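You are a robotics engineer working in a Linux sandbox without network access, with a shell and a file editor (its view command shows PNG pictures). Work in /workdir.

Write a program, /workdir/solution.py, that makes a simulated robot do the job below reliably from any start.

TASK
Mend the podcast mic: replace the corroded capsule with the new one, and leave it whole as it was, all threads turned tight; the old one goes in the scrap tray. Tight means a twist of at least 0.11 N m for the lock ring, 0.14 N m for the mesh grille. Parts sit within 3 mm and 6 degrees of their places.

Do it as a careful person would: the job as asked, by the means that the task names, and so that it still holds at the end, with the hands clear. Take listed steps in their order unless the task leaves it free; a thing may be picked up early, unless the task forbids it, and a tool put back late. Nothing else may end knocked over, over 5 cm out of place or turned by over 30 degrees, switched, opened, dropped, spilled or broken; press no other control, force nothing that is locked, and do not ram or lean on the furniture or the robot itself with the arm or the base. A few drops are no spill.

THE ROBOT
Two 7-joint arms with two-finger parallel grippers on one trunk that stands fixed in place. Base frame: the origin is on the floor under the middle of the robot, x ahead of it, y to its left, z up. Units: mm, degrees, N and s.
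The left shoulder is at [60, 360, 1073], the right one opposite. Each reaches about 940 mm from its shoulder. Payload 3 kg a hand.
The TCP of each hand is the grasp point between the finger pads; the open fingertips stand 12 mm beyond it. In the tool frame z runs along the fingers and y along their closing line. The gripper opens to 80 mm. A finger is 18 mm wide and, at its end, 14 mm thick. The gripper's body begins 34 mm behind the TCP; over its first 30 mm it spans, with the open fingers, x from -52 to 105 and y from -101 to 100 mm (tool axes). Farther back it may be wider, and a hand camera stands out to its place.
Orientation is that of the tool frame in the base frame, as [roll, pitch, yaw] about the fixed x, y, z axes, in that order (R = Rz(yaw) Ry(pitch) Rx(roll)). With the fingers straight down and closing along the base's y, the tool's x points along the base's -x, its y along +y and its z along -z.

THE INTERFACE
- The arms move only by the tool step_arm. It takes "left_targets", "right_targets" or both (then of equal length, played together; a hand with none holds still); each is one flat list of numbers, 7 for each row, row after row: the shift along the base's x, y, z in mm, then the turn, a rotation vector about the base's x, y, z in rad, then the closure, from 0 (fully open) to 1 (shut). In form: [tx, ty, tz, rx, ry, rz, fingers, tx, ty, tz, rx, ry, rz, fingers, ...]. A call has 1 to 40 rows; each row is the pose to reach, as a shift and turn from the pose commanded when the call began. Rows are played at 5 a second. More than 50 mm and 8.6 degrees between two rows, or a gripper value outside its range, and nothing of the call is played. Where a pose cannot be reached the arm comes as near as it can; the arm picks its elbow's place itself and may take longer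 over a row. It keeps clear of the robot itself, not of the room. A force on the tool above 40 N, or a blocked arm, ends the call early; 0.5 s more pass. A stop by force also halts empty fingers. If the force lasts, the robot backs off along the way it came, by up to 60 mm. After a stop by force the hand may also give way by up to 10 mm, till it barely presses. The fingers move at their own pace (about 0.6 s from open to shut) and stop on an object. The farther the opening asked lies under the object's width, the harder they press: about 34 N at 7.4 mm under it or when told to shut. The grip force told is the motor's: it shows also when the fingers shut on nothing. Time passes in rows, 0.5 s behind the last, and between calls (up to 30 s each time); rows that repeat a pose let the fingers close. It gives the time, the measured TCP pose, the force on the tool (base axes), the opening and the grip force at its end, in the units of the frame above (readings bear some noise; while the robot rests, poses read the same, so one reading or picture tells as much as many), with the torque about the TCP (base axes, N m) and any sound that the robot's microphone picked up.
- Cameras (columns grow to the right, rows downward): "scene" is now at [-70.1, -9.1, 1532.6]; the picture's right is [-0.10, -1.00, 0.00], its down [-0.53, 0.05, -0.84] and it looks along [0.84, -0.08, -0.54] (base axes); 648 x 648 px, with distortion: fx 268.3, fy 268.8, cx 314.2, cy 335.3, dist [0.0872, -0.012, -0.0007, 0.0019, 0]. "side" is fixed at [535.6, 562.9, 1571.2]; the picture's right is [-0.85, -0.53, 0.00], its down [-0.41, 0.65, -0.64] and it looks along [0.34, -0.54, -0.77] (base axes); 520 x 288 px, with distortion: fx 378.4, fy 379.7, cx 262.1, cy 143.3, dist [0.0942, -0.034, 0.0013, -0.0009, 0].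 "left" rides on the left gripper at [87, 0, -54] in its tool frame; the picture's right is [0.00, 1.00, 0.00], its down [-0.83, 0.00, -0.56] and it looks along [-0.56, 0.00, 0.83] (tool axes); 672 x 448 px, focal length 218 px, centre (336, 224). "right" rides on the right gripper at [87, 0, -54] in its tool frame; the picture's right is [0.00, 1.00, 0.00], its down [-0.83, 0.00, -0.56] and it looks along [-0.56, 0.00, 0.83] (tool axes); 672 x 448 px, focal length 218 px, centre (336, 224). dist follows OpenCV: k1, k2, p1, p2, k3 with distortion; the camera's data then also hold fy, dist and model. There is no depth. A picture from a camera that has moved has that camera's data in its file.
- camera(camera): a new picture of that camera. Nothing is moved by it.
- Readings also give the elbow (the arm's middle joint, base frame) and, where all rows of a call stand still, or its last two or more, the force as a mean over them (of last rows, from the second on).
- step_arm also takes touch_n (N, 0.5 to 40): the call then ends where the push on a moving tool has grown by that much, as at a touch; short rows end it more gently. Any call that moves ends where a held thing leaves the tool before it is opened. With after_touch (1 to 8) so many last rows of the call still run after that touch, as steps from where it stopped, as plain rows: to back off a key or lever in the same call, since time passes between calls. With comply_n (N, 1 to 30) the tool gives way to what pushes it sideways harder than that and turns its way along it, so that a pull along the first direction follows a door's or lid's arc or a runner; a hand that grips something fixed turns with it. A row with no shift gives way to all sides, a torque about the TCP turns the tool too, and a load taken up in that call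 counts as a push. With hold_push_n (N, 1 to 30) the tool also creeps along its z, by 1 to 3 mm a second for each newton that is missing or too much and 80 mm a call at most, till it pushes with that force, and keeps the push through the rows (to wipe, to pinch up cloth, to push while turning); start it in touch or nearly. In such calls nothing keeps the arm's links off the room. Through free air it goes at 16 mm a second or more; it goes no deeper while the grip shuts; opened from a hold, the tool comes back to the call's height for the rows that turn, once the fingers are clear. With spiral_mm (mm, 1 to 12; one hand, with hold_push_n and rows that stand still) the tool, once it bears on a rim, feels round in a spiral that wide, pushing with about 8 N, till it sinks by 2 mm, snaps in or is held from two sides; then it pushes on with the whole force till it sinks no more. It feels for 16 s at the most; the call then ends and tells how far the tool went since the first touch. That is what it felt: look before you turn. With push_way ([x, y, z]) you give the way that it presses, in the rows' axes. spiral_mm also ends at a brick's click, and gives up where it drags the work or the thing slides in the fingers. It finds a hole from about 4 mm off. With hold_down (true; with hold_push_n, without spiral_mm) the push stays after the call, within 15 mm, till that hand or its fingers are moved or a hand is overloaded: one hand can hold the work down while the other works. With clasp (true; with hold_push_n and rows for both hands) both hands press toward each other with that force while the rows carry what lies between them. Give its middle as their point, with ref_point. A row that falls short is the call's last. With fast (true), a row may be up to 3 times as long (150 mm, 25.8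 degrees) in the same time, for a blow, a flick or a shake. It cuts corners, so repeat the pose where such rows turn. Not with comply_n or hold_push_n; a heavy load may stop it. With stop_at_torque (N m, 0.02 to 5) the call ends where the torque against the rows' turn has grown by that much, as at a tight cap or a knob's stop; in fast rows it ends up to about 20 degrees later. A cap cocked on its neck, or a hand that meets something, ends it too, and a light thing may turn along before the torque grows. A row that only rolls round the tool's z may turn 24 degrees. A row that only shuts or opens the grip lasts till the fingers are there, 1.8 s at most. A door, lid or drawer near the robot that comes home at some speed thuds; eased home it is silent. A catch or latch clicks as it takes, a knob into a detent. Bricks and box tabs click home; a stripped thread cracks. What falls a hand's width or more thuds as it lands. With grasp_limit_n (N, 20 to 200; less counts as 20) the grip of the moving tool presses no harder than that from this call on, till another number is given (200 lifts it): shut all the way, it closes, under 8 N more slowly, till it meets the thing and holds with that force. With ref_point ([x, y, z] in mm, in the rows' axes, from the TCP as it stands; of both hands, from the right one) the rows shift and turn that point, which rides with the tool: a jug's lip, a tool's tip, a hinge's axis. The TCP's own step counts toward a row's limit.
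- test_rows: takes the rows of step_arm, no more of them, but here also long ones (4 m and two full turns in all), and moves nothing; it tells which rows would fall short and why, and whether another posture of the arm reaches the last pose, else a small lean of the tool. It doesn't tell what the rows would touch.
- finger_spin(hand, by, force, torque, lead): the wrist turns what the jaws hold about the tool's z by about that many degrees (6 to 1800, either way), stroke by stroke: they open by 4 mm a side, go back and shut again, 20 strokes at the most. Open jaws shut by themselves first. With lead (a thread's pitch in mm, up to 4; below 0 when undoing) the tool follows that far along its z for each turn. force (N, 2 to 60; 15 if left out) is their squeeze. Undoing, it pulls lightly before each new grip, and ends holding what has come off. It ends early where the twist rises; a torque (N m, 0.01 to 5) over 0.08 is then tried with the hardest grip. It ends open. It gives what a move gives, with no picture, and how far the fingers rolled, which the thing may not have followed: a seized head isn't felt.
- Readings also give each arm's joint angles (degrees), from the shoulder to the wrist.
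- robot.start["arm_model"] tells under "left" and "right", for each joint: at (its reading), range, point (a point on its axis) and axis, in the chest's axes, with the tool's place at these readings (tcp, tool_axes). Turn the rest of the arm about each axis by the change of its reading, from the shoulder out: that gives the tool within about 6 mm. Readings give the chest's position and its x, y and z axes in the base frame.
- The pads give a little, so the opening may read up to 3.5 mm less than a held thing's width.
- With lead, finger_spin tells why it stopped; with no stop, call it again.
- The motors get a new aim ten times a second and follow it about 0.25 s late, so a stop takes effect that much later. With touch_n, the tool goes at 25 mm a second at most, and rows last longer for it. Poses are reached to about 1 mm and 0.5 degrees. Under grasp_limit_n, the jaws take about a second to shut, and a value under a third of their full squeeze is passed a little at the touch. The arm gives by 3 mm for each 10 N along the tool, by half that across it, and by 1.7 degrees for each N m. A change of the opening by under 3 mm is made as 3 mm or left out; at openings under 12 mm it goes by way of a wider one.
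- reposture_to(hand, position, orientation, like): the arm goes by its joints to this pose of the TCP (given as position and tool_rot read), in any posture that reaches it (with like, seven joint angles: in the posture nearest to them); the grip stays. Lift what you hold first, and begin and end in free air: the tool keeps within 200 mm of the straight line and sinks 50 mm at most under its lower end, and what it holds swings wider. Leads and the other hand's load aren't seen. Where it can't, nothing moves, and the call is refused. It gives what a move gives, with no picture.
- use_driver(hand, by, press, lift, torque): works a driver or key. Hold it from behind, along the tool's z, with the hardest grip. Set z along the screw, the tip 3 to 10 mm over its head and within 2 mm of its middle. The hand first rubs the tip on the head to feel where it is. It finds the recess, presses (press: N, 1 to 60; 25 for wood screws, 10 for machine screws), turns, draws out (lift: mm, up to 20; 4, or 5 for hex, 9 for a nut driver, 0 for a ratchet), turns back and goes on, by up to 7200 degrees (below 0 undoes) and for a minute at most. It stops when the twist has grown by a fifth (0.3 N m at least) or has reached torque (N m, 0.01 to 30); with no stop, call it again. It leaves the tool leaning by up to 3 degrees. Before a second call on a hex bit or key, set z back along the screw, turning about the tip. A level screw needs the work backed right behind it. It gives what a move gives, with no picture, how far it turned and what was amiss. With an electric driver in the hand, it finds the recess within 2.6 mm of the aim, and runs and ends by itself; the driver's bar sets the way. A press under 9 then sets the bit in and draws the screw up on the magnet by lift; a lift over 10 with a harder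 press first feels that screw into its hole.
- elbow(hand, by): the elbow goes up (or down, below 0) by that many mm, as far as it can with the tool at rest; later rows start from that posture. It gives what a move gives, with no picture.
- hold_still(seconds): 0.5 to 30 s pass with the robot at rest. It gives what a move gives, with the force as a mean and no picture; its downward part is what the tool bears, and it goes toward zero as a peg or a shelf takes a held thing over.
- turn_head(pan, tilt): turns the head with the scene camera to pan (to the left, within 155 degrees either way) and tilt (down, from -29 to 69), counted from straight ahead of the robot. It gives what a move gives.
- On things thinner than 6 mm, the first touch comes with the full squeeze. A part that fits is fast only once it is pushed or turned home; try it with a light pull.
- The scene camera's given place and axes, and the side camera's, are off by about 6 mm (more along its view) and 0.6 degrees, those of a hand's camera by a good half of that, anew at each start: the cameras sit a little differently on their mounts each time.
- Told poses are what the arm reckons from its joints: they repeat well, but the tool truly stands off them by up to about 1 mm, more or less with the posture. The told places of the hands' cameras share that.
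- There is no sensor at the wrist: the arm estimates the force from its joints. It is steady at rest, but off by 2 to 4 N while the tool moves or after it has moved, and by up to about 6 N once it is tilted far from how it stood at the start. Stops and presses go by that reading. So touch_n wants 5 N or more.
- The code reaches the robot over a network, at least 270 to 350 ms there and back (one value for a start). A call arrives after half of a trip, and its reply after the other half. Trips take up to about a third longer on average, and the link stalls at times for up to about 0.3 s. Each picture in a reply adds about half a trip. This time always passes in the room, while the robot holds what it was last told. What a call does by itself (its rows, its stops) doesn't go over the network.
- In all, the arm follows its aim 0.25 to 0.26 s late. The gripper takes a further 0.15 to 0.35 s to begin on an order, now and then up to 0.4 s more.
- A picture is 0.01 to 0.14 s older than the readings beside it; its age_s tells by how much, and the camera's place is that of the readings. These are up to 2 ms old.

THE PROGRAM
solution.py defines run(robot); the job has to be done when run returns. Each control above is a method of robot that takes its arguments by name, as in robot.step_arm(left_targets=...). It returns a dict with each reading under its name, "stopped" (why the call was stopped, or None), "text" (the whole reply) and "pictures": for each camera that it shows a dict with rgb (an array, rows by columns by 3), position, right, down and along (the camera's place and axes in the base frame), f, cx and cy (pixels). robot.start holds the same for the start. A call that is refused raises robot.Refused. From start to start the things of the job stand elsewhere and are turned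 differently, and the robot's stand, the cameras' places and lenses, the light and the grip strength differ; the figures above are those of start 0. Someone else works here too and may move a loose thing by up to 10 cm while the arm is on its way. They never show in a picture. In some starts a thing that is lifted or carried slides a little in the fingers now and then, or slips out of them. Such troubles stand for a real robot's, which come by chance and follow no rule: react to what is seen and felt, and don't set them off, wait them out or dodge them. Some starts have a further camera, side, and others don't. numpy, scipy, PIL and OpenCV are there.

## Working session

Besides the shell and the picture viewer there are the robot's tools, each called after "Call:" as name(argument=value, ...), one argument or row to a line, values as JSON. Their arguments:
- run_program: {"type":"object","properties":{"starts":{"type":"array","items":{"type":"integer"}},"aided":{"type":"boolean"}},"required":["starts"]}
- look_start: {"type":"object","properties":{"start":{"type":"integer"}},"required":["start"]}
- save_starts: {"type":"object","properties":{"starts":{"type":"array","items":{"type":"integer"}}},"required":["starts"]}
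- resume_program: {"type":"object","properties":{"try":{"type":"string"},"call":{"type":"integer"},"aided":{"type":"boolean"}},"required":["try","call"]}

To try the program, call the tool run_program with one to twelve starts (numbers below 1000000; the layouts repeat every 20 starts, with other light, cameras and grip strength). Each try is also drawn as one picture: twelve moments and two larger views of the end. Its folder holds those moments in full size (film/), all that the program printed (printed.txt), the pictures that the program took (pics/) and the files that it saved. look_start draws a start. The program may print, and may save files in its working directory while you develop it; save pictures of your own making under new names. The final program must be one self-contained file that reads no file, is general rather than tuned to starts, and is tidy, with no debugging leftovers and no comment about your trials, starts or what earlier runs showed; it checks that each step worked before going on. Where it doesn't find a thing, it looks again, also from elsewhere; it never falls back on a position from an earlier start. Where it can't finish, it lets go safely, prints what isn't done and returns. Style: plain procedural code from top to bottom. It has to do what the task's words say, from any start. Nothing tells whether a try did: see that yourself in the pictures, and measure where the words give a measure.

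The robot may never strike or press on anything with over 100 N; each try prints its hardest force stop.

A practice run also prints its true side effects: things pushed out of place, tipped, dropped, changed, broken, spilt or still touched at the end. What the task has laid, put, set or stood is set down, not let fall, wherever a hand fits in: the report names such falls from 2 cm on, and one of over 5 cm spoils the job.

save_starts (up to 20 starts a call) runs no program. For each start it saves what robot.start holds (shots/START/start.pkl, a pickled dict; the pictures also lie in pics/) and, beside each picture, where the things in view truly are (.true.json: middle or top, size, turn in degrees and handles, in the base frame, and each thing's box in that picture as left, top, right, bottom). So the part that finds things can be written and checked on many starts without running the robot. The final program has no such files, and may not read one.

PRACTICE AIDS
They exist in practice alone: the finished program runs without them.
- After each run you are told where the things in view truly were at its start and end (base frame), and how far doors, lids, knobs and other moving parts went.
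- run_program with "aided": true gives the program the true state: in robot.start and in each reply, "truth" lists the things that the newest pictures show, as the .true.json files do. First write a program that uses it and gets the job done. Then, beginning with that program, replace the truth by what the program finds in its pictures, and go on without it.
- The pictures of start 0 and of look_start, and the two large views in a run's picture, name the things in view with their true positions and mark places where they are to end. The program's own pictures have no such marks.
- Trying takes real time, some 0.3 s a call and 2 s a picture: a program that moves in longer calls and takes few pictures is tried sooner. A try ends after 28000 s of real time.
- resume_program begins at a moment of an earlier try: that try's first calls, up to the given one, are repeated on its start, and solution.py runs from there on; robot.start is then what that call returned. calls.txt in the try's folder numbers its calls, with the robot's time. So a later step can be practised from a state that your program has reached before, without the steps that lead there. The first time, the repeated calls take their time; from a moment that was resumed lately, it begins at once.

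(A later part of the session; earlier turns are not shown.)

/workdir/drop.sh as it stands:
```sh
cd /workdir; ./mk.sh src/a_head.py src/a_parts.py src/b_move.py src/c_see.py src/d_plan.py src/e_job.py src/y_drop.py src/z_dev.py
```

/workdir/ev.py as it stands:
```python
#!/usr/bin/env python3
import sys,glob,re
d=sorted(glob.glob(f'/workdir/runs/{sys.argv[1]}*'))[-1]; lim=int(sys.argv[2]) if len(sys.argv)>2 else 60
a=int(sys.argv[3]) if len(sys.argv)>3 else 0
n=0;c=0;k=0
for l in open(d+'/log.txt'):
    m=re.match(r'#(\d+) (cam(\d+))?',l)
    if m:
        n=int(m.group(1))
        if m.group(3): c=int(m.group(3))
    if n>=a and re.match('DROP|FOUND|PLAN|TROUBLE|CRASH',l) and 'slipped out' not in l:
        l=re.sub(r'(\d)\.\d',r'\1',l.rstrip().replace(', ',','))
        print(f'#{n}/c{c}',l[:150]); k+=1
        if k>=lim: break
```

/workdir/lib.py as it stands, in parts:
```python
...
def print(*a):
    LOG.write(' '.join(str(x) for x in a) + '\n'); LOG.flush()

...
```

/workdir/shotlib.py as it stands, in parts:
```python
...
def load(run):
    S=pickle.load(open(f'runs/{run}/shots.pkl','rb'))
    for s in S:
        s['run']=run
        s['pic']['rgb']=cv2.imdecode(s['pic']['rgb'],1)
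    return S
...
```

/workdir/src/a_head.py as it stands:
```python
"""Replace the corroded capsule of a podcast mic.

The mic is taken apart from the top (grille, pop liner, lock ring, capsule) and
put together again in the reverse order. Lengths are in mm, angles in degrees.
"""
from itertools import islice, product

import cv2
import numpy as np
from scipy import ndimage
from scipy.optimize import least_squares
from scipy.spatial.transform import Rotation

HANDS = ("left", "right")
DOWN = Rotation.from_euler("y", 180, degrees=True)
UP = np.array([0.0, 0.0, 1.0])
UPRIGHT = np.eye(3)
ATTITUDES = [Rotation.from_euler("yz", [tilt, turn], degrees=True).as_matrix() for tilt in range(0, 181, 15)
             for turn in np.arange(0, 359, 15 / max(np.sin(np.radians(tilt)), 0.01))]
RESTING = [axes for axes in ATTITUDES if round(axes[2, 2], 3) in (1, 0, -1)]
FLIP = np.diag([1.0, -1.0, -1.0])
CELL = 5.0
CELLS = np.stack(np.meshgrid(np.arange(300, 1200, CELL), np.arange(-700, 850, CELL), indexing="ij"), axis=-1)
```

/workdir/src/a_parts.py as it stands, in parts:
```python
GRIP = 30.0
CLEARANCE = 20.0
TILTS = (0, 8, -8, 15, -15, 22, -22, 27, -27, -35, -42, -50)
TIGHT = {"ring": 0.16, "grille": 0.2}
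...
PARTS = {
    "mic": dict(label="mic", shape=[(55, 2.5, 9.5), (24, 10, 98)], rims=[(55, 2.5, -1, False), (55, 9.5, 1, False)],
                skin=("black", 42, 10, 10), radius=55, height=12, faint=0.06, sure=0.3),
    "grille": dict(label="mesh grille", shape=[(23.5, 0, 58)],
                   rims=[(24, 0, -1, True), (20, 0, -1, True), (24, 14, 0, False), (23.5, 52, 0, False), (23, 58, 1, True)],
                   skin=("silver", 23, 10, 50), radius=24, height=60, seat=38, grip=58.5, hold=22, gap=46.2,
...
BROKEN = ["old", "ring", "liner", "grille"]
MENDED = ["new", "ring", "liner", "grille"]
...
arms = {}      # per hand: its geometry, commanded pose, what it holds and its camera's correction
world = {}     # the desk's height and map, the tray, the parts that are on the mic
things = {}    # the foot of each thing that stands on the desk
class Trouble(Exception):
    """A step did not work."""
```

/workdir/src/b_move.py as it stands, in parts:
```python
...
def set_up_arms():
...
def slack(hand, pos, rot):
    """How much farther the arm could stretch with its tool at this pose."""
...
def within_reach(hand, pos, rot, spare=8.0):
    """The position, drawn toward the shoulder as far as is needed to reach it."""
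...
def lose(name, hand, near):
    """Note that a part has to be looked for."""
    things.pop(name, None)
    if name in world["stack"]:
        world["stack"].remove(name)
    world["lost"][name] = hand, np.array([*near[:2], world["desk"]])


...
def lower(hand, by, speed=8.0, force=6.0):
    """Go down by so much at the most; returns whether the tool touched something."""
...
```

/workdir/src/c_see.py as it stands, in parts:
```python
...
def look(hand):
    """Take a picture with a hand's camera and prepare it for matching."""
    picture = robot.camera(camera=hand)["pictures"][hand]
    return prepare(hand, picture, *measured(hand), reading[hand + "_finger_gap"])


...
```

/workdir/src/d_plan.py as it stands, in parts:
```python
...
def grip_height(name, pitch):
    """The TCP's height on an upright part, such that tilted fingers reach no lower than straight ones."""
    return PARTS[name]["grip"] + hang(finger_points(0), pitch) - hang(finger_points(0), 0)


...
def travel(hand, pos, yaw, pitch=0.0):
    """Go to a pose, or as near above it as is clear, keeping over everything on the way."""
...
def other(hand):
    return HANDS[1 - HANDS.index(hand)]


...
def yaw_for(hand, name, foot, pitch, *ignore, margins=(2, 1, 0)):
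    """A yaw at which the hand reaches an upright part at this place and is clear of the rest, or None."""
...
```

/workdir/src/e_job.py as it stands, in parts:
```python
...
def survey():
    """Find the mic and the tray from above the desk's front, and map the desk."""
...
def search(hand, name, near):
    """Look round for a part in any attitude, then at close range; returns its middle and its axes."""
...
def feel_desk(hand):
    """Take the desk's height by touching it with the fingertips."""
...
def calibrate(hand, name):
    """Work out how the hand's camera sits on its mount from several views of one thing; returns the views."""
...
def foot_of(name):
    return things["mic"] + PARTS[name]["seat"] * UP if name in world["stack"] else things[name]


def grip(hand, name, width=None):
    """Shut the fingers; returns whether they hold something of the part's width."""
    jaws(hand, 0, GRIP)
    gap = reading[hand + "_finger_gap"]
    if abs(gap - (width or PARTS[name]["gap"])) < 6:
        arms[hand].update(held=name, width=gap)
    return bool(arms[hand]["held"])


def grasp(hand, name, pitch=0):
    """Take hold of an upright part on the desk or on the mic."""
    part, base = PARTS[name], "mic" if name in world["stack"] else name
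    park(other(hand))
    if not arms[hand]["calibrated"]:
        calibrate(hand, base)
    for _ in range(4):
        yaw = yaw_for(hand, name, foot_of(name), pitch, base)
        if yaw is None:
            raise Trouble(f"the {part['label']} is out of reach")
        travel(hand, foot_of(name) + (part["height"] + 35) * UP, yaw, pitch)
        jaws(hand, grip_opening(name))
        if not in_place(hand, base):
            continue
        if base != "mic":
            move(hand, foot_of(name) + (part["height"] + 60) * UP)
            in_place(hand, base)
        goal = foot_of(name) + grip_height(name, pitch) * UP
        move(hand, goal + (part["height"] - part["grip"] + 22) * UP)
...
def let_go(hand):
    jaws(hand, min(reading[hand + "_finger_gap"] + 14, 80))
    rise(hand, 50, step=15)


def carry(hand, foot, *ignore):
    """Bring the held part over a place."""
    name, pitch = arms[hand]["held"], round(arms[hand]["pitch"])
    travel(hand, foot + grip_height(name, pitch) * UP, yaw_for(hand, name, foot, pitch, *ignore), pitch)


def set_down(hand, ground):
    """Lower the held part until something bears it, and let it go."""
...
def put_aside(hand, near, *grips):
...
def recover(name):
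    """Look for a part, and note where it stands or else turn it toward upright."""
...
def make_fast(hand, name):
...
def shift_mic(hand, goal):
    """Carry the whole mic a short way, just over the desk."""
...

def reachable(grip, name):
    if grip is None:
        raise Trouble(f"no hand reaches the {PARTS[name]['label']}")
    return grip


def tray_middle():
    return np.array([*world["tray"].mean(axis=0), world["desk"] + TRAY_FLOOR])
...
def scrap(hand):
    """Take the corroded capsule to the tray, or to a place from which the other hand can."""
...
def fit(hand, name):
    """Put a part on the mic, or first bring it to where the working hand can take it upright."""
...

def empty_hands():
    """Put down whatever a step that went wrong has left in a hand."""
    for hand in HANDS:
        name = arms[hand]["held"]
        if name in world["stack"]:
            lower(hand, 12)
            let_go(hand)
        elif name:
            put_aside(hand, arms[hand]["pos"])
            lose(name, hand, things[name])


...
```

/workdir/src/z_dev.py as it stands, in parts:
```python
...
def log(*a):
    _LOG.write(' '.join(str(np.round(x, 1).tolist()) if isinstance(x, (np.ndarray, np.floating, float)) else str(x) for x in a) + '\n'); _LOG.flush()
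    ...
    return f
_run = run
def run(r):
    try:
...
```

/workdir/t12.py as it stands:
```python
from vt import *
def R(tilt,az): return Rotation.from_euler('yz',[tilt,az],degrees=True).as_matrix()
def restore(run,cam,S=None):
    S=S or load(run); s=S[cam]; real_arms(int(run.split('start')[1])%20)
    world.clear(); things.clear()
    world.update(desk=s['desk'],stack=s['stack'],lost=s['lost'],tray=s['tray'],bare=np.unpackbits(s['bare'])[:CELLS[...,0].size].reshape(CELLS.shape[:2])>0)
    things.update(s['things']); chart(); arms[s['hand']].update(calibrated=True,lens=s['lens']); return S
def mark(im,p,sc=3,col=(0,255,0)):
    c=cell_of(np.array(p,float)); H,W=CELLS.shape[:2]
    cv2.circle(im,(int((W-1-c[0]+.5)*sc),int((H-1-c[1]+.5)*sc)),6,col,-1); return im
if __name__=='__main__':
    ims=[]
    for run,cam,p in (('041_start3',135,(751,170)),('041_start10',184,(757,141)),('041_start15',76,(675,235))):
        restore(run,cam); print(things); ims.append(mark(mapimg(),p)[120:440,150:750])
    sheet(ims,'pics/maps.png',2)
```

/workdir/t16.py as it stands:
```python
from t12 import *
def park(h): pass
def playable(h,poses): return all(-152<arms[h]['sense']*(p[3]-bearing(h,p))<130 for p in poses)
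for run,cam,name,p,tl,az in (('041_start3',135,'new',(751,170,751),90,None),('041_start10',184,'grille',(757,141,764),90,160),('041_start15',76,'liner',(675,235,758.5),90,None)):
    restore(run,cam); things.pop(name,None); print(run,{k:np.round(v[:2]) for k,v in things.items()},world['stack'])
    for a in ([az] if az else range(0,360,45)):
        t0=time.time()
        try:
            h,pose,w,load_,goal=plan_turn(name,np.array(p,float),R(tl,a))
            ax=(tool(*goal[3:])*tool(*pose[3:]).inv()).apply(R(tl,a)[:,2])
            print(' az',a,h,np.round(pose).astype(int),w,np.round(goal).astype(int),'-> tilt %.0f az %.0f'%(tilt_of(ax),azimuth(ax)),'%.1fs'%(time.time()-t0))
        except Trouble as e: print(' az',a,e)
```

```bash
cd /workdir; python3 - <<'E'
s=open('t16.py').read()
s=s.replace("def park(h): pass\n","import vt\nvt.park=lambda h:None\n").replace("def playable(h,poses): return all","vt.playable=lambda h,poses: all")
open('t16.py','w').write(s)
E
python3 t16.py
```

```text
041_start3 {'mic': array([678.,  39.]), 'grille': array([634., -96.]), 'liner': array([655., 205.]), 'ring': array([736.,  83.])} []
 az 0 left [751 170 758 -90   0] 34 [735 245 762  80   0] -> tilt 90 az 170 0.7s
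 az 45 left [ 757  176  756 -135   27] 21.9 [ 785  265  767 -112  -60] -> tilt 3 az 68 0.1s
 az 90 left [751 178 756 -90  27] 21.9 [ 785  265  767 -112  -60] -> tilt 3 az 68 0.1s
 az 135 left [745 176 756 -45  27] 21.9 [ 785  265  767 -112  -60] -> tilt 3 az 68 0.1s
 az 180 left [743 170 756   0  22] 21.9 [ 785  265  768 -112  -60] -> tilt 8 az 68 0.1s
 az 225 left [745 164 756  45  22] 21.9 [ 785  265  768 -112  -60] -> tilt 8 az 68 0.1s
 az 270 left [751 170 758   0   0] 34 [ 745  215  762 -117    0] -> tilt 90 az 153 0.8s
 az 315 left [ 751  170  758 -135    0] 34 [735 245 762  80   0] -> tilt 90 az 170 0.9s
041_start10 {'mic': array([778., 222.])} ['new', 'ring', 'liner']
 az 160 left [757 141 782  70   0] 60 [675 125 782  69   0] -> tilt 90 az 159 0.7s
041_start15 {'mic': array([812., 207.]), 'new': array([707., 395.]), 'grille': array([715.,  93.])} ['old', 'ring']
 az 0 left [675 235 771 -90   0] 28 [675 235 772  79   0] -> tilt 90 az 169 0.8s
 az 45 left [ 677  237  758 -135   27] 36.8 [ 675  275  759 -113  -57] -> tilt 6 az 67 0.1s
 az 90 left [675 238 758 -90  27] 36.8 [ 675  275  759 -113  -57] -> tilt 6 az 67 0.1s
 az 135 left [673 237 758 -45  27] 36.8 [ 675  275  759 -113  -57] -> tilt 6 az 67 0.2s
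 az 180 left [672 235 758   0  27] 36.8 [ 675  275  759 -113  -57] -> tilt 6 az 67 0.1s
 az 225 left [673 233 758  45  27] 36.8 [ 675  275  759 -113  -57] -> tilt 6 az 67 0.1s
 az 270 left [675 235 771   0   0] 28 [ 675  235  772 -116    0] -> tilt 90 az 154 1.0s
 az 315 left [ 675  235  771 -135    0] 28 [675 235 772  79   0] -> tilt 90 az 169 1.1s
```

```bash
cd /workdir; ls runs | tr '\n' ' '; echo; for r in 033_start3 033_start9 033_start14; do echo $r; ./LL $r 'lift_of.*pull|^lift ' | cut -c1-90 | head -24; done
```

```text
002_start0 003_start0 004_start0 005_start3 006_start3 007_start3 008_start3 009_start3 010_start3 011_start3 012_start3 013_start3 014_start3 015_start3 016_start3 017_start3 018_start3 019_start0 019_start10 019_start6 019_start7 020_start3 021_start3 022_start3 023_start3 024_start0 024_start3 025_start0 025_start1 025_start2 025_start7 026_start1 027_start1 028_start1 029_start7 030_start7 031_start7 032_start2 032_start4 032_start5 032_start7 033_start10 033_start11 033_start12 033_start13 033_start14 033_start15 033_start2 033_start3 033_start8 033_start9 034_start14 035_start14 036_start14 037_start12 038_start9 039_start9 040_start9 041_start10 041_start15 041_start3 042_start0 
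033_start3
lift -0.1
lift 0.3
#65 226.0 rise<lift_off<pull_off l [677.4,37.6,848.7] [-179.8,0,152.5] F [-0.8,-0.9,0.8] M
lift 0.2
lift 0.6
#124 433.3 rise<lift_off<pull_off r [678.2,38,834.2] [179.7,7.9,-147.3] F [0.4,-0.4,-1.6] 
033_start9
lift 0.3
lift 0.6
#62 218.3 rise<lift_off<pull_off l [745.2,3.3,847.2] [-179.9,0.2,152.7] F [0.4,0.3,-1.3] M
lift 0.7
lift 0.6
#122 423.9 rise<lift_off<pull_off r [743.3,4.1,832.4] [-180,0.1,-151.7] F [0.1,3.1,-0.2] M
033_start14
lift 0.2
lift 0.4
#63 244.9 rise<lift_off<pull_off l [778.3,139.2,848] [179.9,0.1,162.8] F [-1,1.4,-0.6] Mz 
lift 0.3
lift 0.5
#109 406.0 rise<lift_off<pull_off l [778.4,139.1,833] [-179.9,22.1,163] F [-0.3,1.3,2.5] M
```

```bash
cd /workdir; for r in 032_start2 032_start4 032_start5 032_start7 033_start10 033_start11 033_start12 033_start13 033_start14 033_start15 033_start2 033_start3 033_start8 033_start9 025_start0 026_start1; do echo -n "$r: "; grep -E 'lift_off' runs/$r/log.txt | grep -v cam | grep -E "pull_off|unscrew" | python3 -c "
import sys,re
o=[]
for l in sys.stdin:
    m=re.search(r'<(pull_off|unscrew)\S* \w \[.*?, ([\d.]+)\] \[.*?\] F \[.*?, .*?, (\S+)\]',l)
    if m: o.append(m.group(1)[0]+m.group(2)+':'+m.group(3))
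print(' '.join(o[:24]))"; done; ./LL 033_start14 . 100 112
```

```text
032_start2: u897.8:-1.5 p847.8:-0.7 u843.8:-1.8 p835.5:-0.6
032_start4: u897.0:-0.9 p848.0:0.2 u844.3:1.1 p836.4:-0.3
032_start5: u897.7:-0.3 p848.1:0.1 u844.5:-0.1 p834.4:-0.8
032_start7: u897.2:-0.2 p848.5:-1.4 u843.0:-1.2 p833.0:-2.4
033_start10: u898.1:-2.9 p847.6:-1.9 u843.5:-1.7 p833.7:-3.1
033_start11: u898.1:0.5 p849.3:1.2 u843.4:0.8 p833.5:-1.9
033_start12: u898.3:-2.4 p847.5:-2.7 u843.9:1.2 p833.7:1.1
033_start13: u897.3:-1.5 p848.4:-1.6 u844.1:-0.9 p833.2:-1.6
033_start14: u897.7:-1.4 p848.0:-0.6 u843.5:0.5 p833.0:2.5
033_start15: u898.0:-2.2 p848.0:-1.2 u843.8:-0.7 p833.3:-0.4
033_start2: u898.2:-2.1 p847.5:-2.0 u841.5:-1.5 u843.6:-1.2 p833.8:0.9
033_start3: u898.9:-0.9 p848.7:0.8 u844.9:0.5 p834.2:-1.6
033_start8: u898.6:-0.5 p848.2:-1.5 u843.7:-0.4 p833.5:-0.4
033_start9: u897.2:-1.5 p847.2:-1.3 u844.0:-0.7 p832.4:-0.2
025_start0: u898.5:-0.9 p849.0:-1.9 u844.2:-1.6 p834.4:-1.5
026_start1: 
#100 rise<lower l[778.7,139.2,813.2] y163 F[0.8,1.2,1.7] M-0.2 g49.4 
#101 cam23 l grasp<pull_off
   loc mic 6 [778.6,139.5,739] score 0.69 err [-0.4,-0.5]
#102 395.2 settle<grasp<pull_off l [778.6,139.3,813.1] [-179.9,22.1,163] F [0.8,1.5,1.5] Mz -0.2 gap 49.4 0.1 j 3 93 4
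#103 jaws<grip l[778.4,139.3,814] y163 F[1.4,2.1,4.7] M-0.2 g21.4 
#104 398.8 rise<pull_off<scrap l [778.2,139.4,814.1] [-179.9,22.1,163] F [0.5,2.6,3] Mz -0.2 gap 21.4 30.0 j 3 93 4
#105 400.4 rise<pull_off<scrap l [778.7,139.3,814.8] [-179.9,22.1,162.9] F [0.5,2.5,1.6] Mz -0.2 gap 21.4 30.2 j 3 93 4
#106 402.0 rise<pull_off<scrap l [778.7,139.2,815.8] [-179.9,22.1,162.9] F [-0.3,2.1,0.6] Mz -0.2 gap 21.4 29.6 j 3 93 4
#107 404.1 pull_off<scrap l [778.4,139,821.3] [-179.9,22.1,162.9] F [-0.7,1.3,2.7] Mz -0.2 gap 21.4 29.9 j 3 94 4
#108 cam24 l mic_lifted<pull_off {'old': [779,140,810,-71,0]}
lift 0.5
#109 406.0 rise<lift_off<pull_off l [778.4,139.1,833] [-179.9,22.1,163] F [-0.3,1.3,2.5] Mz -0.2 gap 21.4 29.8 j 3 94 4
#110 407.0 travel<carry<scrap l [778.4,139.1,835.4] [-179.9,22.1,162.9] F [-1,1.9,2.6] Mz -0.2 gap 21.4 29.9 j 3 94 4
#111 410.3 travel<carry<scrap l [810.8,-31.6,807.8] [179.9,22.2,152.7] F [-0.3,-0.3,2.4] Mz -0.1 gap 21.4 29.8 j 5 56 4
#112 cam25 l over_tray<scrap
red 1.0
```

```bash
cd /workdir; python3 - <<'E'
p='src/e_job.py'; s=open(p).read()
a=s.index('def empty_hands')
s=s[:a]+'''def empty_hand(hand):
    """Put down whatever a step that went wrong has left in a hand."""
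    name = arms[hand]["held"]
    if name in world["stack"]:
        lower(hand, 12)
        let_go(hand)
    elif name:
        put_aside(hand, arms[hand]["pos"])
        lose(name, hand, things[name])


def working_hand():
    return max(HANDS, key=lambda hand: slack(hand, things["mic"], DOWN))


def get_ready():
    survey()
    hand = working_hand()
    park(other(hand))
    feel_desk(hand)
    calibrate(hand, "mic")
    lose("new", hand, things["mic"])
    world["ready"] = True


def advance():
    """Do the step that comes next, as things stand now; returns whether there was one."""
    if not world["ready"]:
        get_ready()
    for hand in HANDS:
        empty_hand(hand)
    stack, hand = world["stack"], working_hand()
    handy = within_reach(hand, things["mic"] + 60 * UP, DOWN, 25) - 60 * UP
    if world["lost"]:
        recover(next(iter(world["lost"])))
    elif stack == BROKEN and np.linalg.norm(handy - things["mic"]) > 8:
        world.setdefault("home", things["mic"])
        shift_mic(hand, handy)
    elif "old" in stack[:-1]:
        (unscrew if stack[-1] in TIGHT else pull_off)(hand, stack[-1])
        put_aside(hand, things["mic"])
    elif not world["scrapped"]:
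        scrap(hand)
    elif stack and not world["fast"]:
        make_fast(hand, stack[-1])
    elif stack != MENDED:
        fit(hand, MENDED[len(stack)])
    elif np.linalg.norm(world.get("home", things["mic"]) - things["mic"]) > 8:
        shift_mic(hand, world["home"])
    else:
        return False
    return True


def stand_down(hand):
    """Leave nothing in a hand, and get it clear."""
    with suppress(Trouble, robot.Refused):
        empty_hand(hand)
    with suppress(Trouble, robot.Refused):
        if arms[hand]["held"]:
            set_down(hand, world["desk"])
        park(hand)


def undone():
    """What is left of the job."""
    fitted = [] if "old" in world["stack"] else world["stack"][:None if world["fast"] else -1]
    left = [] if world["scrapped"] else ["the corroded capsule is not in the scrap tray"]
    return left + [f"the {PARTS[name]['label']} is not fitted" for name in MENDED if name not in fitted]


def run(the_robot):
    global robot
    robot = the_robot
    set_up_arms()
    world.update(bare=np.zeros(CELLS.shape[:2], bool), ready=False, stack=list(BROKEN), lost={}, scrapped=False, fast=True)
    setbacks = 0
    for _ in range(MOST_STEPS):
        try:
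            if setbacks > MOST_SETBACKS or not advance():
                break
        except (Trouble, robot.Refused) as trouble:
            log("TROUBLE", trouble)
            print("Setback:", trouble)
            setbacks += 1
    for hand in HANDS if "top" in world else ():
        stand_down(hand)
    print("Not done: " + "; ".join(undone()) if undone() else "The mic is mended.")
'''
s=s.replace('''    name, pitch = arms[hand]["held"], round(arms[hand]["pitch"])
    travel(hand, foot + grip_height(name, pitch) * UP, yaw_for(hand, name, foot, pitch, *ignore), pitch)
''','''    name, pitch = arms[hand]["held"], round(arms[hand]["pitch"])
    yaw = reachable(yaw_for(hand, name, foot, pitch, *ignore), name)
    travel(hand, foot + grip_height(name, pitch) * UP, yaw, pitch)
''')
s=s.replace('''        yaw = yaw_for(hand, name, foot_of(name), pitch, base)
        if yaw is None:
            raise Trouble(f"the {part['label']} is out of reach")
''','''        yaw = reachable(yaw_for(hand, name, foot_of(name), pitch, base), name)
''')
s=s.replace('''def reachable(grip, name):
    if grip is None:
        raise Trouble(f"no hand reaches the {PARTS[name]['label']}")
    return grip


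''','')
s=s.replace('''def grip(hand, name, width=None):''','''def reachable(way, name):
    if way is None:
        raise Trouble(f"the {PARTS[name]['label']} is out of the hands' reach")
    return way


def grip(hand, name, width=None):''')
open(p,'w').write(s)
p='src/a_head.py'; s=open(p).read()
s=s.replace("from itertools","from contextlib import suppress\nfrom itertools")
open(p,'w').write(s)
p='src/a_parts.py'; s=open(p).read()
s=s.replace("GRIP = 30.0\n","MOST_STEPS, MOST_SETBACKS = 60, 16\nGRIP = 30.0\n")
open(p,'w').write(s)
p='src/z_dev.py'; s=open(p).read()
s=s.replace('''_run = run
''','''_stand_down = stand_down
def stand_down(hand):
    if arms[hand]["pos"][0] > 520: look(hand)
    _stand_down(hand)
_run = run
''')
open(p,'w').write(s)
E
cat > final.sh <<'E'
#!/bin/bash
cd /workdir; cat src/a_head.py src/a_parts.py src/b_move.py src/c_see.py src/d_plan.py src/e_job.py | grep -vE '^\s*(for fit in fits: )?log\(' > solution.py; python3 -m py_compile solution.py
E
chmod +x final.sh; sed -i 's/^_drops = .*/_drops = dict(grille=1, liner=1, ring=1, old=1, new=1)/' src/y_drop.py; ./drop.sh
```

```text
(no output)
```

Call:
run_program(
  starts=[3,10,15],
  aided=true,
)

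```text
start 3: the program ran to its end; ended at 5731 s after 1647 calls; force stops 0; side effects: pod grille on the floor; picture: runs/043_start3/film.png
truly, at the start (base frame, mm): podcast mic middle [678.0, 38.0, 768.0], turned -70.0 degrees; new capsule middle [760.0, 182.0, 757.0], turned 155.0 degrees; pop liner middle [678.0, 38.0, 816.0], turned -70.0 degrees; lock ring middle [678.0, 38.0, 795.0], turned -70.0 degrees; mesh grille middle [678.0, 38.0, 808.0], turned -70.0 degrees; pod scrap top [810.0, -130.0, 744.0], turned -90.0 degrees; scrap tray middle [810.0, -130.0, 754.0], turned -90.0 degrees; cream keycap middle [675.0, 410.0, 746.0], turned -90.0 degrees; pink keycap middle [700.0, 362.0, 746.0], turned -90.0 degrees; pink keycap middle [725.0, 410.0, 746.0], turned -90.0 degrees; cream keycap middle [750.0, 362.0, 746.0], turned -90.0 degrees; black knob middle [670.0, 515.0, 748.0], turned -90.0 degrees; cream keycap middle [775.0, 410.0, 746.0], turned -90.0 degrees; cream keycap middle [800.0, 362.0, 746.0], turned -90.0 degrees
truly, at the end (base frame, mm): podcast mic middle [678.0, 38.0, 768.0], turned -69.0 degrees; new capsule middle [760.0, 182.0, 757.0], turned 155.0 degrees; pop liner middle [678.0, 38.0, 816.0], turned -69.0 degrees; lock ring middle [678.0, 38.0, 795.0], turned -69.0 degrees; mesh grille middle [334.0, 373.0, 24.0], turned 157.0 degrees; pod scrap top [810.0, -130.0, 744.0], turned -90.0 degrees; cream keycap middle [675.0, 410.0, 746.0], turned -90.0 degrees; black knob middle [670.0, 515.0, 748.0], turned -90.0 degrees; black knob middle [670.0, 570.0, 748.0], turned -90.0 degrees; pink keycap middle [700.0, 362.0, 746.0], turned -90.0 degrees; pink keycap middle [725.0, 410.0, 746.0], turned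 -90.0 degrees; cream keycap middle [750.0, 362.0, 746.0], turned -90.0 degrees; cream keycap middle [775.0, 410.0, 746.0], turned -90.0 degrees
Setback: the mesh grille slipped out of the fingers
Setback: the mesh grille lies where it cannot be taken up
Setback: the mesh grille lies where it cannot be taken up
Setback: the mesh grille lies where it cannot be taken up
Setback: the mesh grille lies where it cannot be taken up
Setback: the mesh grille could not be gripped as it lies
Setback: the mesh grille lies where it cannot be taken up
Setback: the mesh grille lies where it cannot be taken up
Setback: the mesh grille lies where it cannot be taken up
Setback: the mesh grille lies where it cannot be taken up
Setback: the mesh grille lies where it cannot be taken up
Setback: the mesh grille lies where it cannot be taken up
Setback: the mesh grille lies where it cannot be taken up
Setback: the mesh grille lies where it cannot be taken up
Setback: the mesh grille lies where it cannot be taken up
Setback: the mesh grille lies where it cannot be taken up
Setback: the mesh grille lies where it cannot be taken up
Not done: the corroded capsule is not in the scrap tray; the new capsule is not fitted; the lock ring is not fitted; the pop liner is not fitted; the mesh grille is not fitted

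start 10: the program ran to its end; ended at 1977 s after 712 calls; force stops 0; side effects: none; picture: runs/043_start10/film.png
truly, at the start (base frame, mm): podcast mic middle [777.0, 224.0, 768.0], turned -80.0 degrees; new capsule middle [810.0, 114.0, 757.0], turned -175.0 degrees; pop liner middle [777.0, 224.0, 816.0], turned -80.0 degrees; lock ring middle [777.0, 224.0, 795.0], turned -80.0 degrees; mesh grille middle [777.0, 224.0, 808.0], turned -80.0 degrees; pod scrap top [756.0, -4.0, 744.0], turned 120.0 degrees; cream keycap middle [675.0, 460.0, 746.0], turned -90.0 degrees; pink keycap middle [700.0, 412.0, 746.0], turned -90.0 degrees; black knob middle [670.0, 565.0, 748.0], turned -90.0 degrees; pink keycap middle [725.0, 460.0, 746.0], turned -90.0 degrees; cream keycap middle [750.0, 412.0, 746.0], turned -90.0 degrees; black knob middle [670.0, 620.0, 748.0], turned -90.0 degrees; cream keycap middle [775.0, 460.0, 746.0], turned -90.0 degrees; scrap tray middle [756.0, -4.0, 754.0], turned 120.0 degrees; cream keycap middle [800.0, 412.0, 746.0], turned -90.0 degrees; teal keycap middle [825.0, 460.0, 746.0], turned -90.0 degrees
truly, at the end (base frame, mm): podcast mic middle [777.0, 221.0, 768.0], turned -16.0 degrees; new capsule middle [777.0, 220.0, 803.0], turned -54.0 degrees; pop liner middle [776.0, 220.0, 816.0], turned -144.0 degrees; lock ring middle [777.0, 221.0, 795.0], turned -151.0 degrees; mesh grille middle [777.0, 221.0, 808.0], turned 75.0 degrees; corroded capsule middle [750.0, -11.0, 761.0], turned -24.0 degrees; pod scrap top [756.0, -4.0, 744.0], turned 120.0 degrees; cream keycap middle [675.0, 460.0, 746.0], turned -90.0 degrees; black knob middle [670.0, 565.0, 748.0], turned -90.0 degrees;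 pink keycap middle [700.0, 412.0, 746.0], turned -90.0 degrees; pink keycap middle [725.0, 460.0, 746.0], turned -90.0 degrees; black knob middle [670.0, 620.0, 748.0], turned -90.0 degrees; cream keycap middle [750.0, 412.0, 746.0], turned -90.0 degrees; cream keycap middle [775.0, 460.0, 746.0], turned -90.0 degrees
Setback: the mesh grille slipped out of the fingers
Setback: the pop liner slipped out of the fingers
Setback: the lock ring slipped out of the fingers
Setback: the lock ring slipped out of the fingers
Setback: the new capsule slipped out of the fingers
The mic is mended.

start 15: the program ran to its end; ended at 5887 s after 1719 calls; force stops 0; side effects: pod grille on the floor; picture: runs/043_start15/film.png
truly, at the start (base frame, mm): podcast mic middle [812.0, 205.0, 768.0], turned -125.0 degrees; new capsule middle [708.0, 394.0, 757.0], turned -107.0 degrees; pop liner middle [812.0, 205.0, 816.0], turned -125.0 degrees; mesh grille middle [812.0, 205.0, 808.0], turned -125.0 degrees; pod scrap top [860.0, 20.0, 744.0], turned -90.0 degrees; pink keycap middle [750.0, 512.0, 746.0], turned -90.0 degrees
truly, at the end (base frame, mm): podcast mic middle [812.0, 205.0, 768.0], turned -125.0 degrees; new capsule middle [708.0, 394.0, 757.0], turned -107.0 degrees; pop liner middle [812.0, 205.0, 816.0], turned -125.0 degrees; lock ring middle [812.0, 205.0, 795.0], turned -125.0 degrees; mesh grille middle [1154.0, -118.0, 24.0], turned -174.0 degrees; pod scrap top [860.0, 20.0, 744.0], turned -90.0 degrees; cream keycap middle [725.0, 560.0, 746.0], turned -90.0 degrees; pink keycap middle [750.0, 512.0, 746.0], turned -90.0 degrees; pink keycap middle [775.0, 560.0, 746.0], turned -90.0 degrees
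Setback: the mesh grille slipped out of the fingers
Setback: the mesh grille lies where it cannot be taken up
Setback: the mesh grille lies where it cannot be taken up
Setback: the mesh grille lies where it cannot be taken up
Setback: the mesh grille lies where it cannot be taken up
Setback: the mesh grille lies where it cannot be taken up
Setback: the mesh grille lies where it cannot be taken up
Setback: the mesh grille lies where it cannot be taken up
Setback: the mesh grille lies where it cannot be taken up
Setback: the mesh grille lies where it cannot be taken up
Setback: the mesh grille lies where it cannot be taken up
Setback: the mesh grille lies where it cannot be taken up
Setback: the mesh grille lies where it cannot be taken up
Setback: the mesh grille lies where it cannot be taken up
Setback: the mesh grille lies where it cannot be taken up
Setback: the mesh grille lies where it cannot be taken up
Setback: the mesh grille lies where it cannot be taken up
Not done: the corroded capsule is not in the scrap tray; the new capsule is not fitted; the lock ring is not fitted; the pop liner is not fitted; the mesh grille is not fitted
```

```bash
cd /workdir; for r in 043_start3 043_start15; do echo $r; ./ev.py $r 6; n=$(grep -n DROP runs/$r/log.txt | head -1 | cut -d: -f1); sed -n "$((n-3)),$((n+10))p" runs/$r/log.txt | cut -c1-230; done; echo; ./ev.py 043_start10 40; grep -o "^#[0-9]* cam[0-9]* . [a-z_<]* {'mic': [^]]*]" runs/043_start10/log.txt | head -30
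```

```text
043_start3
#47/c14 FOUND new [759,181,757] 1 35 51 true [760,182,757] 0
#68/c17 DROP grille 1 11
#87/c25 FOUND grille [693,39,873] 58 -98 14 true [334,373,24] 90
#97/c29 FOUND grille [793,-47,760] 131 88 23 true [334,373,24] 90
#114/c37 FOUND grille [694,29,791] 136 -24 7 true [334,373,24] 90
#124/c41 FOUND grille [801,-45,762] 132 88 24 true [334,373,24] 90
#67 cam17 l lift_off<unscrew {'grille': [678, 38, 825, -52, 1]}
lift 0.1
#68 249.8 travel<carry<put_aside l [678.3, 37.8, 914.1] [180.0, 0.1, 172.9] F [-2.0, -1.1, 0.0] Mz -0.1 gap 46.2 e1282 j 6 90 23  
DROP grille 1 11
#69 253.1 travel<carry<put_aside l [661.2, -15.0, 973.1] [-180.0, 0.1, 160.3] F [-0.8, -0.6, 0.7] Mz -0.0 gap 12.2 e1290 j 9 84 15  ['heard: thud']
TROUBLE the mesh grille slipped out of the fingers
#70 254.7 recover l [661.2, -15.0, 973.1] [-180.0, 0.1, 160.3] F [-0.8, -0.5, 0.6] Mz -0.0 gap 79.6 e1290 j 9 84 15  ['heard: thud, thud']
#71 257.5 travel<views_round<search l [661.6, -15.7, 930.2] [-179.9, -0.2, -126.4] F [-1.1, -0.1, 0.3] Mz 0.1 gap 79.6 e1278 j -2 86 84  
#72 cam18 l views_round<search 
#73 261.4 travel<views_round<search l [661.3, -15.5, 930.2] [179.9, 0.0, 148.0] F [-0.1, -1.1, 1.2] Mz 0.0 gap 79.6 e1276 j 11 86 4  
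#74 cam19 l views_round<search 
#75 265.3 travel<views_round<search l [661.6, -15.0, 929.8] [-179.9, 0.0, 63.1] F [-0.1, -0.4, 1.6] Mz 0.0 gap 79.6 e1269 j 26 86 -74  
#76 cam20 l views_round<search 
#77 269.1 travel<views_round<search l [661.6, -15.1, 930.0] [179.8, -0.4, -22.0] F [-0.9, -0.7, 1.1] Mz 0.1 gap 79.6 e1257 j 39 85 -153  
043_start15
#47/c14 FOUND new [707,394,756] 0 175 54 true [708,394,757] 0
#67/c17 DROP grille 7 11
#86/c25 FOUND grille [693,-122,763] 70 -91 22 true [1154,-118,24] 90
#96/c29 FOUND grille [815,50,749] 26 -16 11 true [1154,-118,24] 90
#114/c37 FOUND grille [662,-122,763] 71 -92 21 true [1154,-118,24] 90
#122/c41 FOUND grille [626,-112,764] 76 19 11 true [1154,-118,24] 90
#66 cam17 l lift_off<unscrew {'grille': [811, 205, 824, -104, 1]}
lift 0.4
#67 237.5 travel<carry<put_aside l [812.1, 206.1, 912.4] [179.9, 0.0, -171.5] F [0.5, -1.5, -3.4] Mz -0.0 gap 46.7 e1208 j 0 64 20  
DROP grille 7 11
#68 241.9 travel<carry<put_aside l [715.7, 123.9, 877.7] [179.8, 0.1, 162.4] F [-0.7, -2.4, -0.5] Mz -0.0 gap 0.0 e1268 j 5 91 4  ['heard: thud, thud']
TROUBLE the mesh grille slipped out of the fingers
#69 243.7 recover l [715.8, 123.9, 877.7] [179.8, 0.1, 162.4] F [-0.7, -2.3, -0.5] Mz -0.0 gap 80.0 e1268 j 5 91 4  
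#70 244.9 travel<views_round<search l [715.3, 124.7, 929.6] [-179.8, 0.3, 162.4] F [0.7, -0.4, -2.0] Mz -0.0 gap 80.0 e1287 j 6 90 4  
#71 248.1 travel<views_round<search l [715.0, 125.0, 929.2] [-179.5, -0.1, -114.8] F [-0.6, -0.8, -0.7] Mz 0.0 gap 80.0 e1287 j -8 91 81  
#72 cam18 l views_round<search 
#73 251.8 travel<views_round<search l [716.4, 124.3, 929.4] [-179.9, -0.2, 160.1] F [-1.3, -0.2, -0.7] Mz 0.0 gap 80.0 e1286 j 6 90 2  
#74 cam19 l views_round<search 
#75 255.7 travel<views_round<search l [715.4, 124.3, 929.3] [-179.7, -0.2, 75.1] F [-0.7, -1.3, 0.7] Mz -0.1 gap 80.0 e1282 j 20 89 -76  
#76 cam20 l views_round<search 

#48/c14 FOUND new [810,113,757] 1 39 49 true [810,114,757] 0
#67/c17 DROP grille 8 11
#86/c25 FOUND grille [717,199,772] 72 32 43 true [717,200,771] 73
#89/c25 PLAN left [734,210,779,32,15] 46 [645,175,764,-107,-3]
#124/c33 FOUND grille [678,189,764] 90 -108 37 true [677,190,764] 90
#128/c33 PLAN left [671,168,763,-108,-50] 46 [645,175,796,-122,27]
#159/c41 FOUND grille [652,186,770] 0 67 48 true [651,186,770] 0
#173/c44 DROP liner 0 12
#192/c52 FOUND liner [665,317,754] 179 -103 59 true [665,318,754] 180
#195/c52 PLAN left [665,317,757,31,27] 36 [615,365,760,-89,-57]
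#228/c60 FOUND liner [614,365,758] 92 91 59 true [614,366,759] 90
#230/c60 PLAN left [614,368,758,-88,27] 36 [615,365,759,-104,-57]
#262/c68 FOUND liner [614,364,751] 0 130 68 true [614,364,754] 0
#299/c79 FOUND ring [777,224,799] 1 -38 46 true [777,224,798] 0
#317/c82 DROP ring 7 20
#337/c90 FOUND ring [715,296,747] 178 110 67 true [715,297,747] 180
#374/c90 PLAN left [715,296,756,65,-50] 35 [615,525,761,-88,27]
#407/c98 FOUND ring [613,519,759] 90 -88 43 true [613,519,759] 90
#411/c98 PLAN left [613,518,767,-88,-50] 35 [615,515,755,-89,27]
#442/c106 FOUND ring [615,507,747] 1 80 66 true [615,508,747] 0
#493/c118 DROP new 0 9
#513/c126 FOUND new [705,274,752] 97 -94 43 true [705,275,753] 97
#518/c126 PLAN left [705,274,762,-4,-15] 34 [615,265,762,-99,0]
#550/c134 FOUND new [614,259,753] 97 168 51 true [613,260,753] 97
#552/c134 PLAN left [606,261,755,-11,27] 21 [615,55,766,-133,-60]
#586/c142 FOUND new [614,52,757] 0 140 50 true [614,53,757] 0
```

```bash
cd /workdir; grep -l -E "left the tool|slipped" runs/0[0-3]*/log.txt; for r in 033_start2 033_start8 033_start12 037_start12; do echo == $r; n=$(grep -n -E "left the tool" runs/$r/log.txt | head -1 | cut -d: -f1); [ -n "$n" ] && sed -n "$((n-3)),$((n+2))p" runs/$r/log.txt | cut -c1-260; done; grep -o "^#[0-9]* cam[0-9]* . [a-z_<]* .*'mic': [^]]*]" runs/043_start10/log.txt | sed "s/{.*'mic'//" | head -30
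```

```text
runs/023_start3/log.txt
runs/024_start3/log.txt
runs/033_start12/log.txt
runs/033_start2/log.txt
runs/033_start8/log.txt
runs/037_start12/log.txt
== 033_start2
#84 357.4 spin<unscrew l [758.7, 84.5, 810.6] [-179.8, 0.0, -90.4] F [-0.5, 1.6, -1.0] Mz -0.0 gap 35.3 33.3 j -14 71 104 {'hand': 'left', 'by': -720, 'force': 30.0, 'lead': np.float64(-1.0)} ['fingers rolled: -440.0', 'strokes: 3', 'stopped: it has come off i
#85 cam19 l mic_lifted<unscrew 
lift 0.9
#86 359.9 rise<lift_off<unscrew l [758.7, 84.8, 841.5] [-179.7, 0.0, -90.4] F [0.7, 0.0, -1.5] Mz 0.0 gap 25.5 0.1 j -15 72 104  ['STOP 6 (left hand): the held thing left the tool; M']
SLIP ('the lock ring slipped out of the fingers', 'left', 'ring')
#87 cam20 l recover 
== 033_start8
#234 cam55 l pick_up<fit 
   inhand grille [-1.1, 2.2, -1.4, 0.2] [782.8, 181.8, 741.3] [783.0, 182.0, 740.0, 0]
#235 709.9 rise<pick_up<fit l [782.1, 181.9, 809.5] [-180.0, 0.2, 150.9] F [-0.3, -0.5, -0.7] Mz -0.2 gap 46.2 25.1 j 3 74 -13  
#236 711.6 travel<seat<fit l [780.2, 136.6, 861.8] [180.0, 0.2, 152.5] F [-0.1, 0.0, -0.5] Mz -0.0 gap 0.0 17.5 j 3 71 -8  ['STOP 4 (left hand): the held thing left the tool; M']
SLIP ('the mesh grille slipped out of the fingers', 'left', 'grille')
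#237 cam56 l recover 
== 033_start12
#166 cam41 l pick_up<fit 
   inhand new [-2.4, 1.1, -0.0, 0.1] [783.8, 214.9, 740.5] [784.0, 215.0, 740.0, 0]
#167 494.1 rise<pick_up<fit l [786.0, 214.5, 778.7] [-179.7, -0.2, 168.6] F [-2.3, 1.2, -0.9] Mz -0.0 gap 21.9 29.5 j 2 74 1  
#168 496.3 travel<seat<fit l [736.7, 152.3, 831.0] [-179.8, 0.0, 162.7] F [-2.1, 0.5, -0.4] Mz 0.1 gap 0.0 0.1 j 4 87 1  ['STOP 6 (left hand): the held thing left the tool; M']
SLIP ('the new capsule slipped out of the fingers', 'left', 'new')
#169 cam42 l recover 
== 037_start12
#46 191.6 lift_off<unscrew l [700.4, 103.7, 846.4] [179.9, 0.1, 178.8] F [-2.3, 1.4, -1.6] Mz 0.0 gap 46.9 27.4 j 2 93 22  
#47 cam9 l lift_off<unscrew 
lift -0.3
#48 193.6 travel<carry<put_aside l [700.4, 103.7, 868.0] [179.9, 0.2, 178.8] F [-1.5, 0.7, 0.2] Mz -0.1 gap 31.6 0.1 j 3 93 22  ['STOP 4 (left hand): the held thing left the tool; M']
CRASH Traceback (most recent call last):
  File "solution.py", line 1344, in run
```

```bash
cd /workdir; grep -E "^#[0-9]+ cam.*'mic'" runs/043_start10/log.txt | sed -E "s/\{.*'mic': (\[[^]]*\]).*/\1/" | head -30; ./LL 043_start10 'spin|screw_t|make_fa' 600 712 | cut -c1-200
```

```text
#606 1615.6 press_home<make_fast<fit l [780.4,220.1,813.6] [179.9,0.3,168.8] F [-5.5,1.1,11.1] Mz 0.1 gap 22.0 e1201 j -13 78 -7
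#607 1617.4 press_home<make_fast<fit l [780.4,220.1,813.6] [179.8,0.3,168.9] F [1.5,-0.4,-2.8] Mz 0.1 gap 22.0 e1202 j -13 78 -7
#608 1618.8 let_go<make_fast<fit l [780.4,220.2,813.6] [179.8,0.3,168.8] F [1.7,-0.3,-3.1] Mz 0.1 gap 36.0 e1202 j -13 78 -7
#609 1620.5 let_go<make_fast<fit l [780.3,219.6,863.5] [179.8,0.3,168.8] F [0.9,0.6,-2.7] Mz -0.0 gap 36.0 e1227 j -14 79 -6
#610 cam147 l make_fast<fit
#629 1659.5 screw_tight<make_fast<fit l [778,220.5,805.2] [-179.9,-0.1,169.2] F [0,0.5,1] Mz 0.2 gap 35.4 e1199 j -13 78 -6
#630 spin<screw_t l[777.3,220.5,801.6] y29 F[2.2,0.4,-1.5] M0.0 g54.4 ['fingers rolled: 1040.0','strokes: 7']
#631 1725.5 let_go<screw_tight<make_fast l [777.3,220.5,801.6] [-179.6,-0.4,28.8] F [2.2,0.4,-1.6] Mz 0.1 gap 68.4 e1191 j 21 78 -128
#632 1727.1 let_go<screw_tight<make_fast l [777.3,220.7,852.2] [-179.9,0.2,28.8] F [-1.5,0.3,-2.3] Mz -0.2 gap 68.4 e1217 j 23 79 -129
#633 1731.8 travel<grasp<screw_tight l [778.3,220.7,851.4] [-179.7,0,169.3] F [1.8,-0.1,-1.4] Mz 0.1 gap 68.4 e1226 j 0 80 0
#634 1733.2 grasp<screw_tight<make_fast l [778.2,220.4,851.8] [-179.7,0,169.1] F [1.5,-0.8,-1.1] Mz 0.1 gap 61.4 e1226 j 0 80 0
#636 1734.9 grasp<screw_tight<make_fast l [777.9,220,824.2] [-179.7,0,169.1] F [-1,0.8,-1.8] Mz 0.1 gap 61.4 e1213 j 0 79 0
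#637 lower<grasp l[777.5,220.1,802.3] y169 F[0.5,0.8,-1.5] M0.3 g61.4 
#638 cam153 l grasp<screw_tight
#639 1738.3 settle<grasp<screw_tight l [777.5,220.1,802.5] [-179.7,0,169.1] F [0.6,0.8,-1.4] Mz 0.3 gap 61.4 e1200 j 0 79 0
#640 grip<grasp l[777.5,220.3,802.5] y169 F[1,0.8,-1.3] M0.3 g36.2 
#641 1742.1 screw_tight<make_fast<fit l [777.6,220.3,802.4] [-179.8,0.1,169.1] F [-4.5,1.9,9.3] Mz 0.3 gap 36.2 e1200 j 0 79 0
#642 spin<screw_t l[777.3,220.3,802.3] y136 F[0.3,1.2,-0.8] M0.0 g55.8 ['fingers rolled: 22.0','strokes: 2','stopped: the twist at the wrist rose to the torque a
#643 grip<screw_t l[777.3,220.3,802.3] y136 F[0.4,1.2,-0.8] M0.1 g35.8 
#644 1758.6 screw_tight<make_fast<fit l [777.4,220.2,802.2] [-179.9,0.3,136.8] F [-5.3,2.3,9.7] Mz 0.2 gap 35.8 e1201 j 5 79 -29
#645 spin<screw_t l[777.1,220.1,801.8] y133 F[0.4,0.6,-0.5] M-0.1 g54.4 ['fingers rolled: 1.0','strokes: 2','stopped: the twist at the wrist rose to the torque as
#646 1772.0 let_go<make_fast<fit l [777.1,220.1,801.8] [-179.9,-0.4,133.4] F [0.4,0.6,-0.5] Mz -0.1 gap 68.4 e1200 j 5 78 -32
#647 1773.7 let_go<make_fast<fit l [777.2,219.8,851.5] [180,0.2,133.4] F [0.1,0.2,-0.5] Mz -0.2 gap 68.4 e1227 j 6 80 -32
#648 cam154 l make_fast<fit
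#665 1808.8 press_home<make_fast<fit l [777.7,219.8,820.5] [-180,0.4,169.2] F [-3.5,1.1,12.1] Mz 0.2 gap 36.6 e1211 j 0 79 0
#666 1810.6 press_home<make_fast<fit l [777,219.8,820.7] [-179.9,0,169.1] F [2,-0.1,-1.5] Mz 0.1 gap 36.6 e1212 j 0 79 0
#667 1811.8 let_go<make_fast<fit l [777,219.9,820.6] [-179.9,0,169.1] F [1.9,-0.1,-1.9] Mz 0.1 gap 50.6 e1212 j 0 79 0
#668 1813.4 let_go<make_fast<fit l [777.3,219.9,869.8] [-179.9,0,169.1] F [2,-0.7,-1.1] Mz -0.1 gap 50.6 e1235 j 1 80 0
#669 cam159 l make_fast<fit
#687 1849.1 screw_tight<make_fast<fit l [777.3,220.2,838.9] [180,0.1,168.9] F [0.2,2.1,1.2] Mz 0.0 gap 46.8 e1222 j 1 80 0
#688 spin<screw_t l[776,220.2,835.7] y28 F[-0.8,-1.3,-0.2] M-0.0 g70.6 ['fingers rolled: 1040.0','strokes: 7']
#689 1916.3 let_go<screw_tight<make_fast l [776,220.2,835.7] [179.7,-0.4,27.7] F [-0.9,-1.3,-0.1] Mz -0.0 gap 79.6 e1211 j 24 80 -128
#690 1918.0 let_go<screw_tight<make_fast l [776.2,220,885.7] [180,0,27.7] F [0.9,-0.3,-0.2] Mz -0.1 gap 79.6 e1232 j 26 79 -129
#691 1922.8 travel<grasp<screw_tight l [777.2,220.4,874.2] [-180,0,169.4] F [0.3,1.7,-1.3] Mz -0.0 gap 79.6 e1237 j 1 80 1
#692 1924.2 grasp<screw_tight<make_fast l [777.1,219.9,874.3] [180,0,169.2] F [0.3,0.8,-0.7] Mz -0.0 gap 72.6 e1237 j 1 80 0
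#694 1925.8 grasp<screw_tight<make_fast l [777.2,220.6,859] [180,-0.1,169.2] F [-0.4,-0.4,-0.7] Mz 0.1 gap 72.6 e1230 j 1 80 0
#695 lower<grasp l[777,220.3,835.6] y169 F[0.4,0.7,0.1] M0.2 g72.6 
#696 cam165 l grasp<screw_tight
#697 1929.2 settle<grasp<screw_tight l [777.1,220.3,835.9] [180,0,169.2] F [0.5,0.7,0.1] Mz 0.2 gap 72.6 e1219 j 1 80 1
#698 grip<grasp l[777.1,220.5,836] y169 F[0.6,0.9,-0.2] M0.2 g47.2 
#699 1933.4 screw_tight<make_fast<fit l [777.2,220.5,835.9] [180,0.1,169.2] F [-4.4,2,10.3] Mz 0.2 gap 47.2 e1218 j 1 80 0
#700 spin<screw_t l[777,220.3,835.8] y140 F[3.1,-0.2,-0.7] M0.2 g71.2 ['fingers rolled: 22.0','strokes: 2','stopped: the twist at the wrist rose to the torque a
#701 grip<screw_t l[777,220.3,835.8] y140 F[3.2,-0.2,-0.3] M0.2 g47.2 
#702 1950.0 screw_tight<make_fast<fit l [777.1,220.3,835.8] [180,0.1,139.5] F [-2.1,1.1,9.9] Mz 0.2 gap 47.2 e1218 j 6 80 -26
#703 spin<screw_t l[777,220.2,835.8] y138 F[0.5,0,-0.3] M0.1 g71.0 ['fingers rolled: 1.0','strokes: 2','stopped: the twist at the wrist rose to the torque as
#704 1963.4 let_go<make_fast<fit l [777,220.2,835.8] [179.9,0.1,138.3] F [0.6,0,-0.4] Mz 0.1 gap 80.0 e1219 j 7 80 -27
#705 1965.0 let_go<make_fast<fit l [776.8,220.4,886.2] [179.9,0.1,138.3] F [0.8,-0.1,-1.7] Mz -0.2 gap 80.0 e1241 j 7 80 -27
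#706 cam166 l make_fast<fit
```

```bash
cd /workdir; cat t4.py | head -30; grep -c "'mic'" runs/043_start10/log.txt; python3 - <<'E'
import pickle
S=pickle.load(open('/workdir/runs/043_start10/shots.pkl','rb'))
last=None
for i,s in enumerate(S):
    for t in s['truth'] or []:
        if t['name']=='podcast mic':
            v=(t['centre'],t['yaw'])
            if v!=last: print(i,s['call'],s['by'][1:3],v); last=v
E
```

```text
import pickle,glob,re,sys
for d in sorted(glob.glob('runs/03[23]_*')):
    S=pickle.load(open(d+'/shots.pkl','rb')); y=None; o=[]
    for s in S:
        for t in s['truth']:
            if t['name']=='podcast mic':
                if y is not None and abs((t['yaw']-y+180)%360-180)>2: o.append('%s/%d:%+d'%(s['by'][2][:7] if s['by'][1]=='mic_lifted' else s['by'][1][:7],len(s['stack']),(t['yaw']-y+180)%360-180))
                y=t['yaw']
    sp=[];py=None
    for l in open(d+'/log.txt'):
        m=re.match(r'#\d+ [\d.]+ (\S+) (\w) \[.*?\] \[\S+ \S+ (\S+)\].* j \S+ \S+ (\S+) ',l)
        if m:
            yaw=float(m.group(3))
            if "'by': 80" in l: sp.append('%s(%d,j%s)'%(re.search(r'rolled: (\d+)',l).group(1),(py-yaw+180)%360-180,pj))
            py=yaw; pj=m.group(4)
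    print(d[5:],' '.join(o),'|',' '.join(sp))
0
0 3 ['survey', 'get_ready'] ([777.0, 224.0, 768.0], -80.0)
17 66 ['lift_off', 'unscrew'] ([776.0, 224.0, 768.0], -80.0)
18 72 ['views_round', 'search'] ([777.0, 224.0, 768.0], -80.0)
71 280 ['lift_off', 'unscrew'] ([777.0, 224.0, 768.0], -79.0)
82 316 ['lift_off', 'unscrew'] ([777.0, 221.0, 768.0], -9.0)
152 635 ['in_place', 'grasp'] ([777.0, 220.0, 768.0], -9.0)
154 648 ['make_fast', 'fit'] ([776.0, 220.0, 768.0], -16.0)
159 669 ['make_fast', 'fit'] ([777.0, 220.0, 768.0], -16.0)
164 693 ['in_place', 'grasp'] ([777.0, 221.0, 768.0], -16.0)
```

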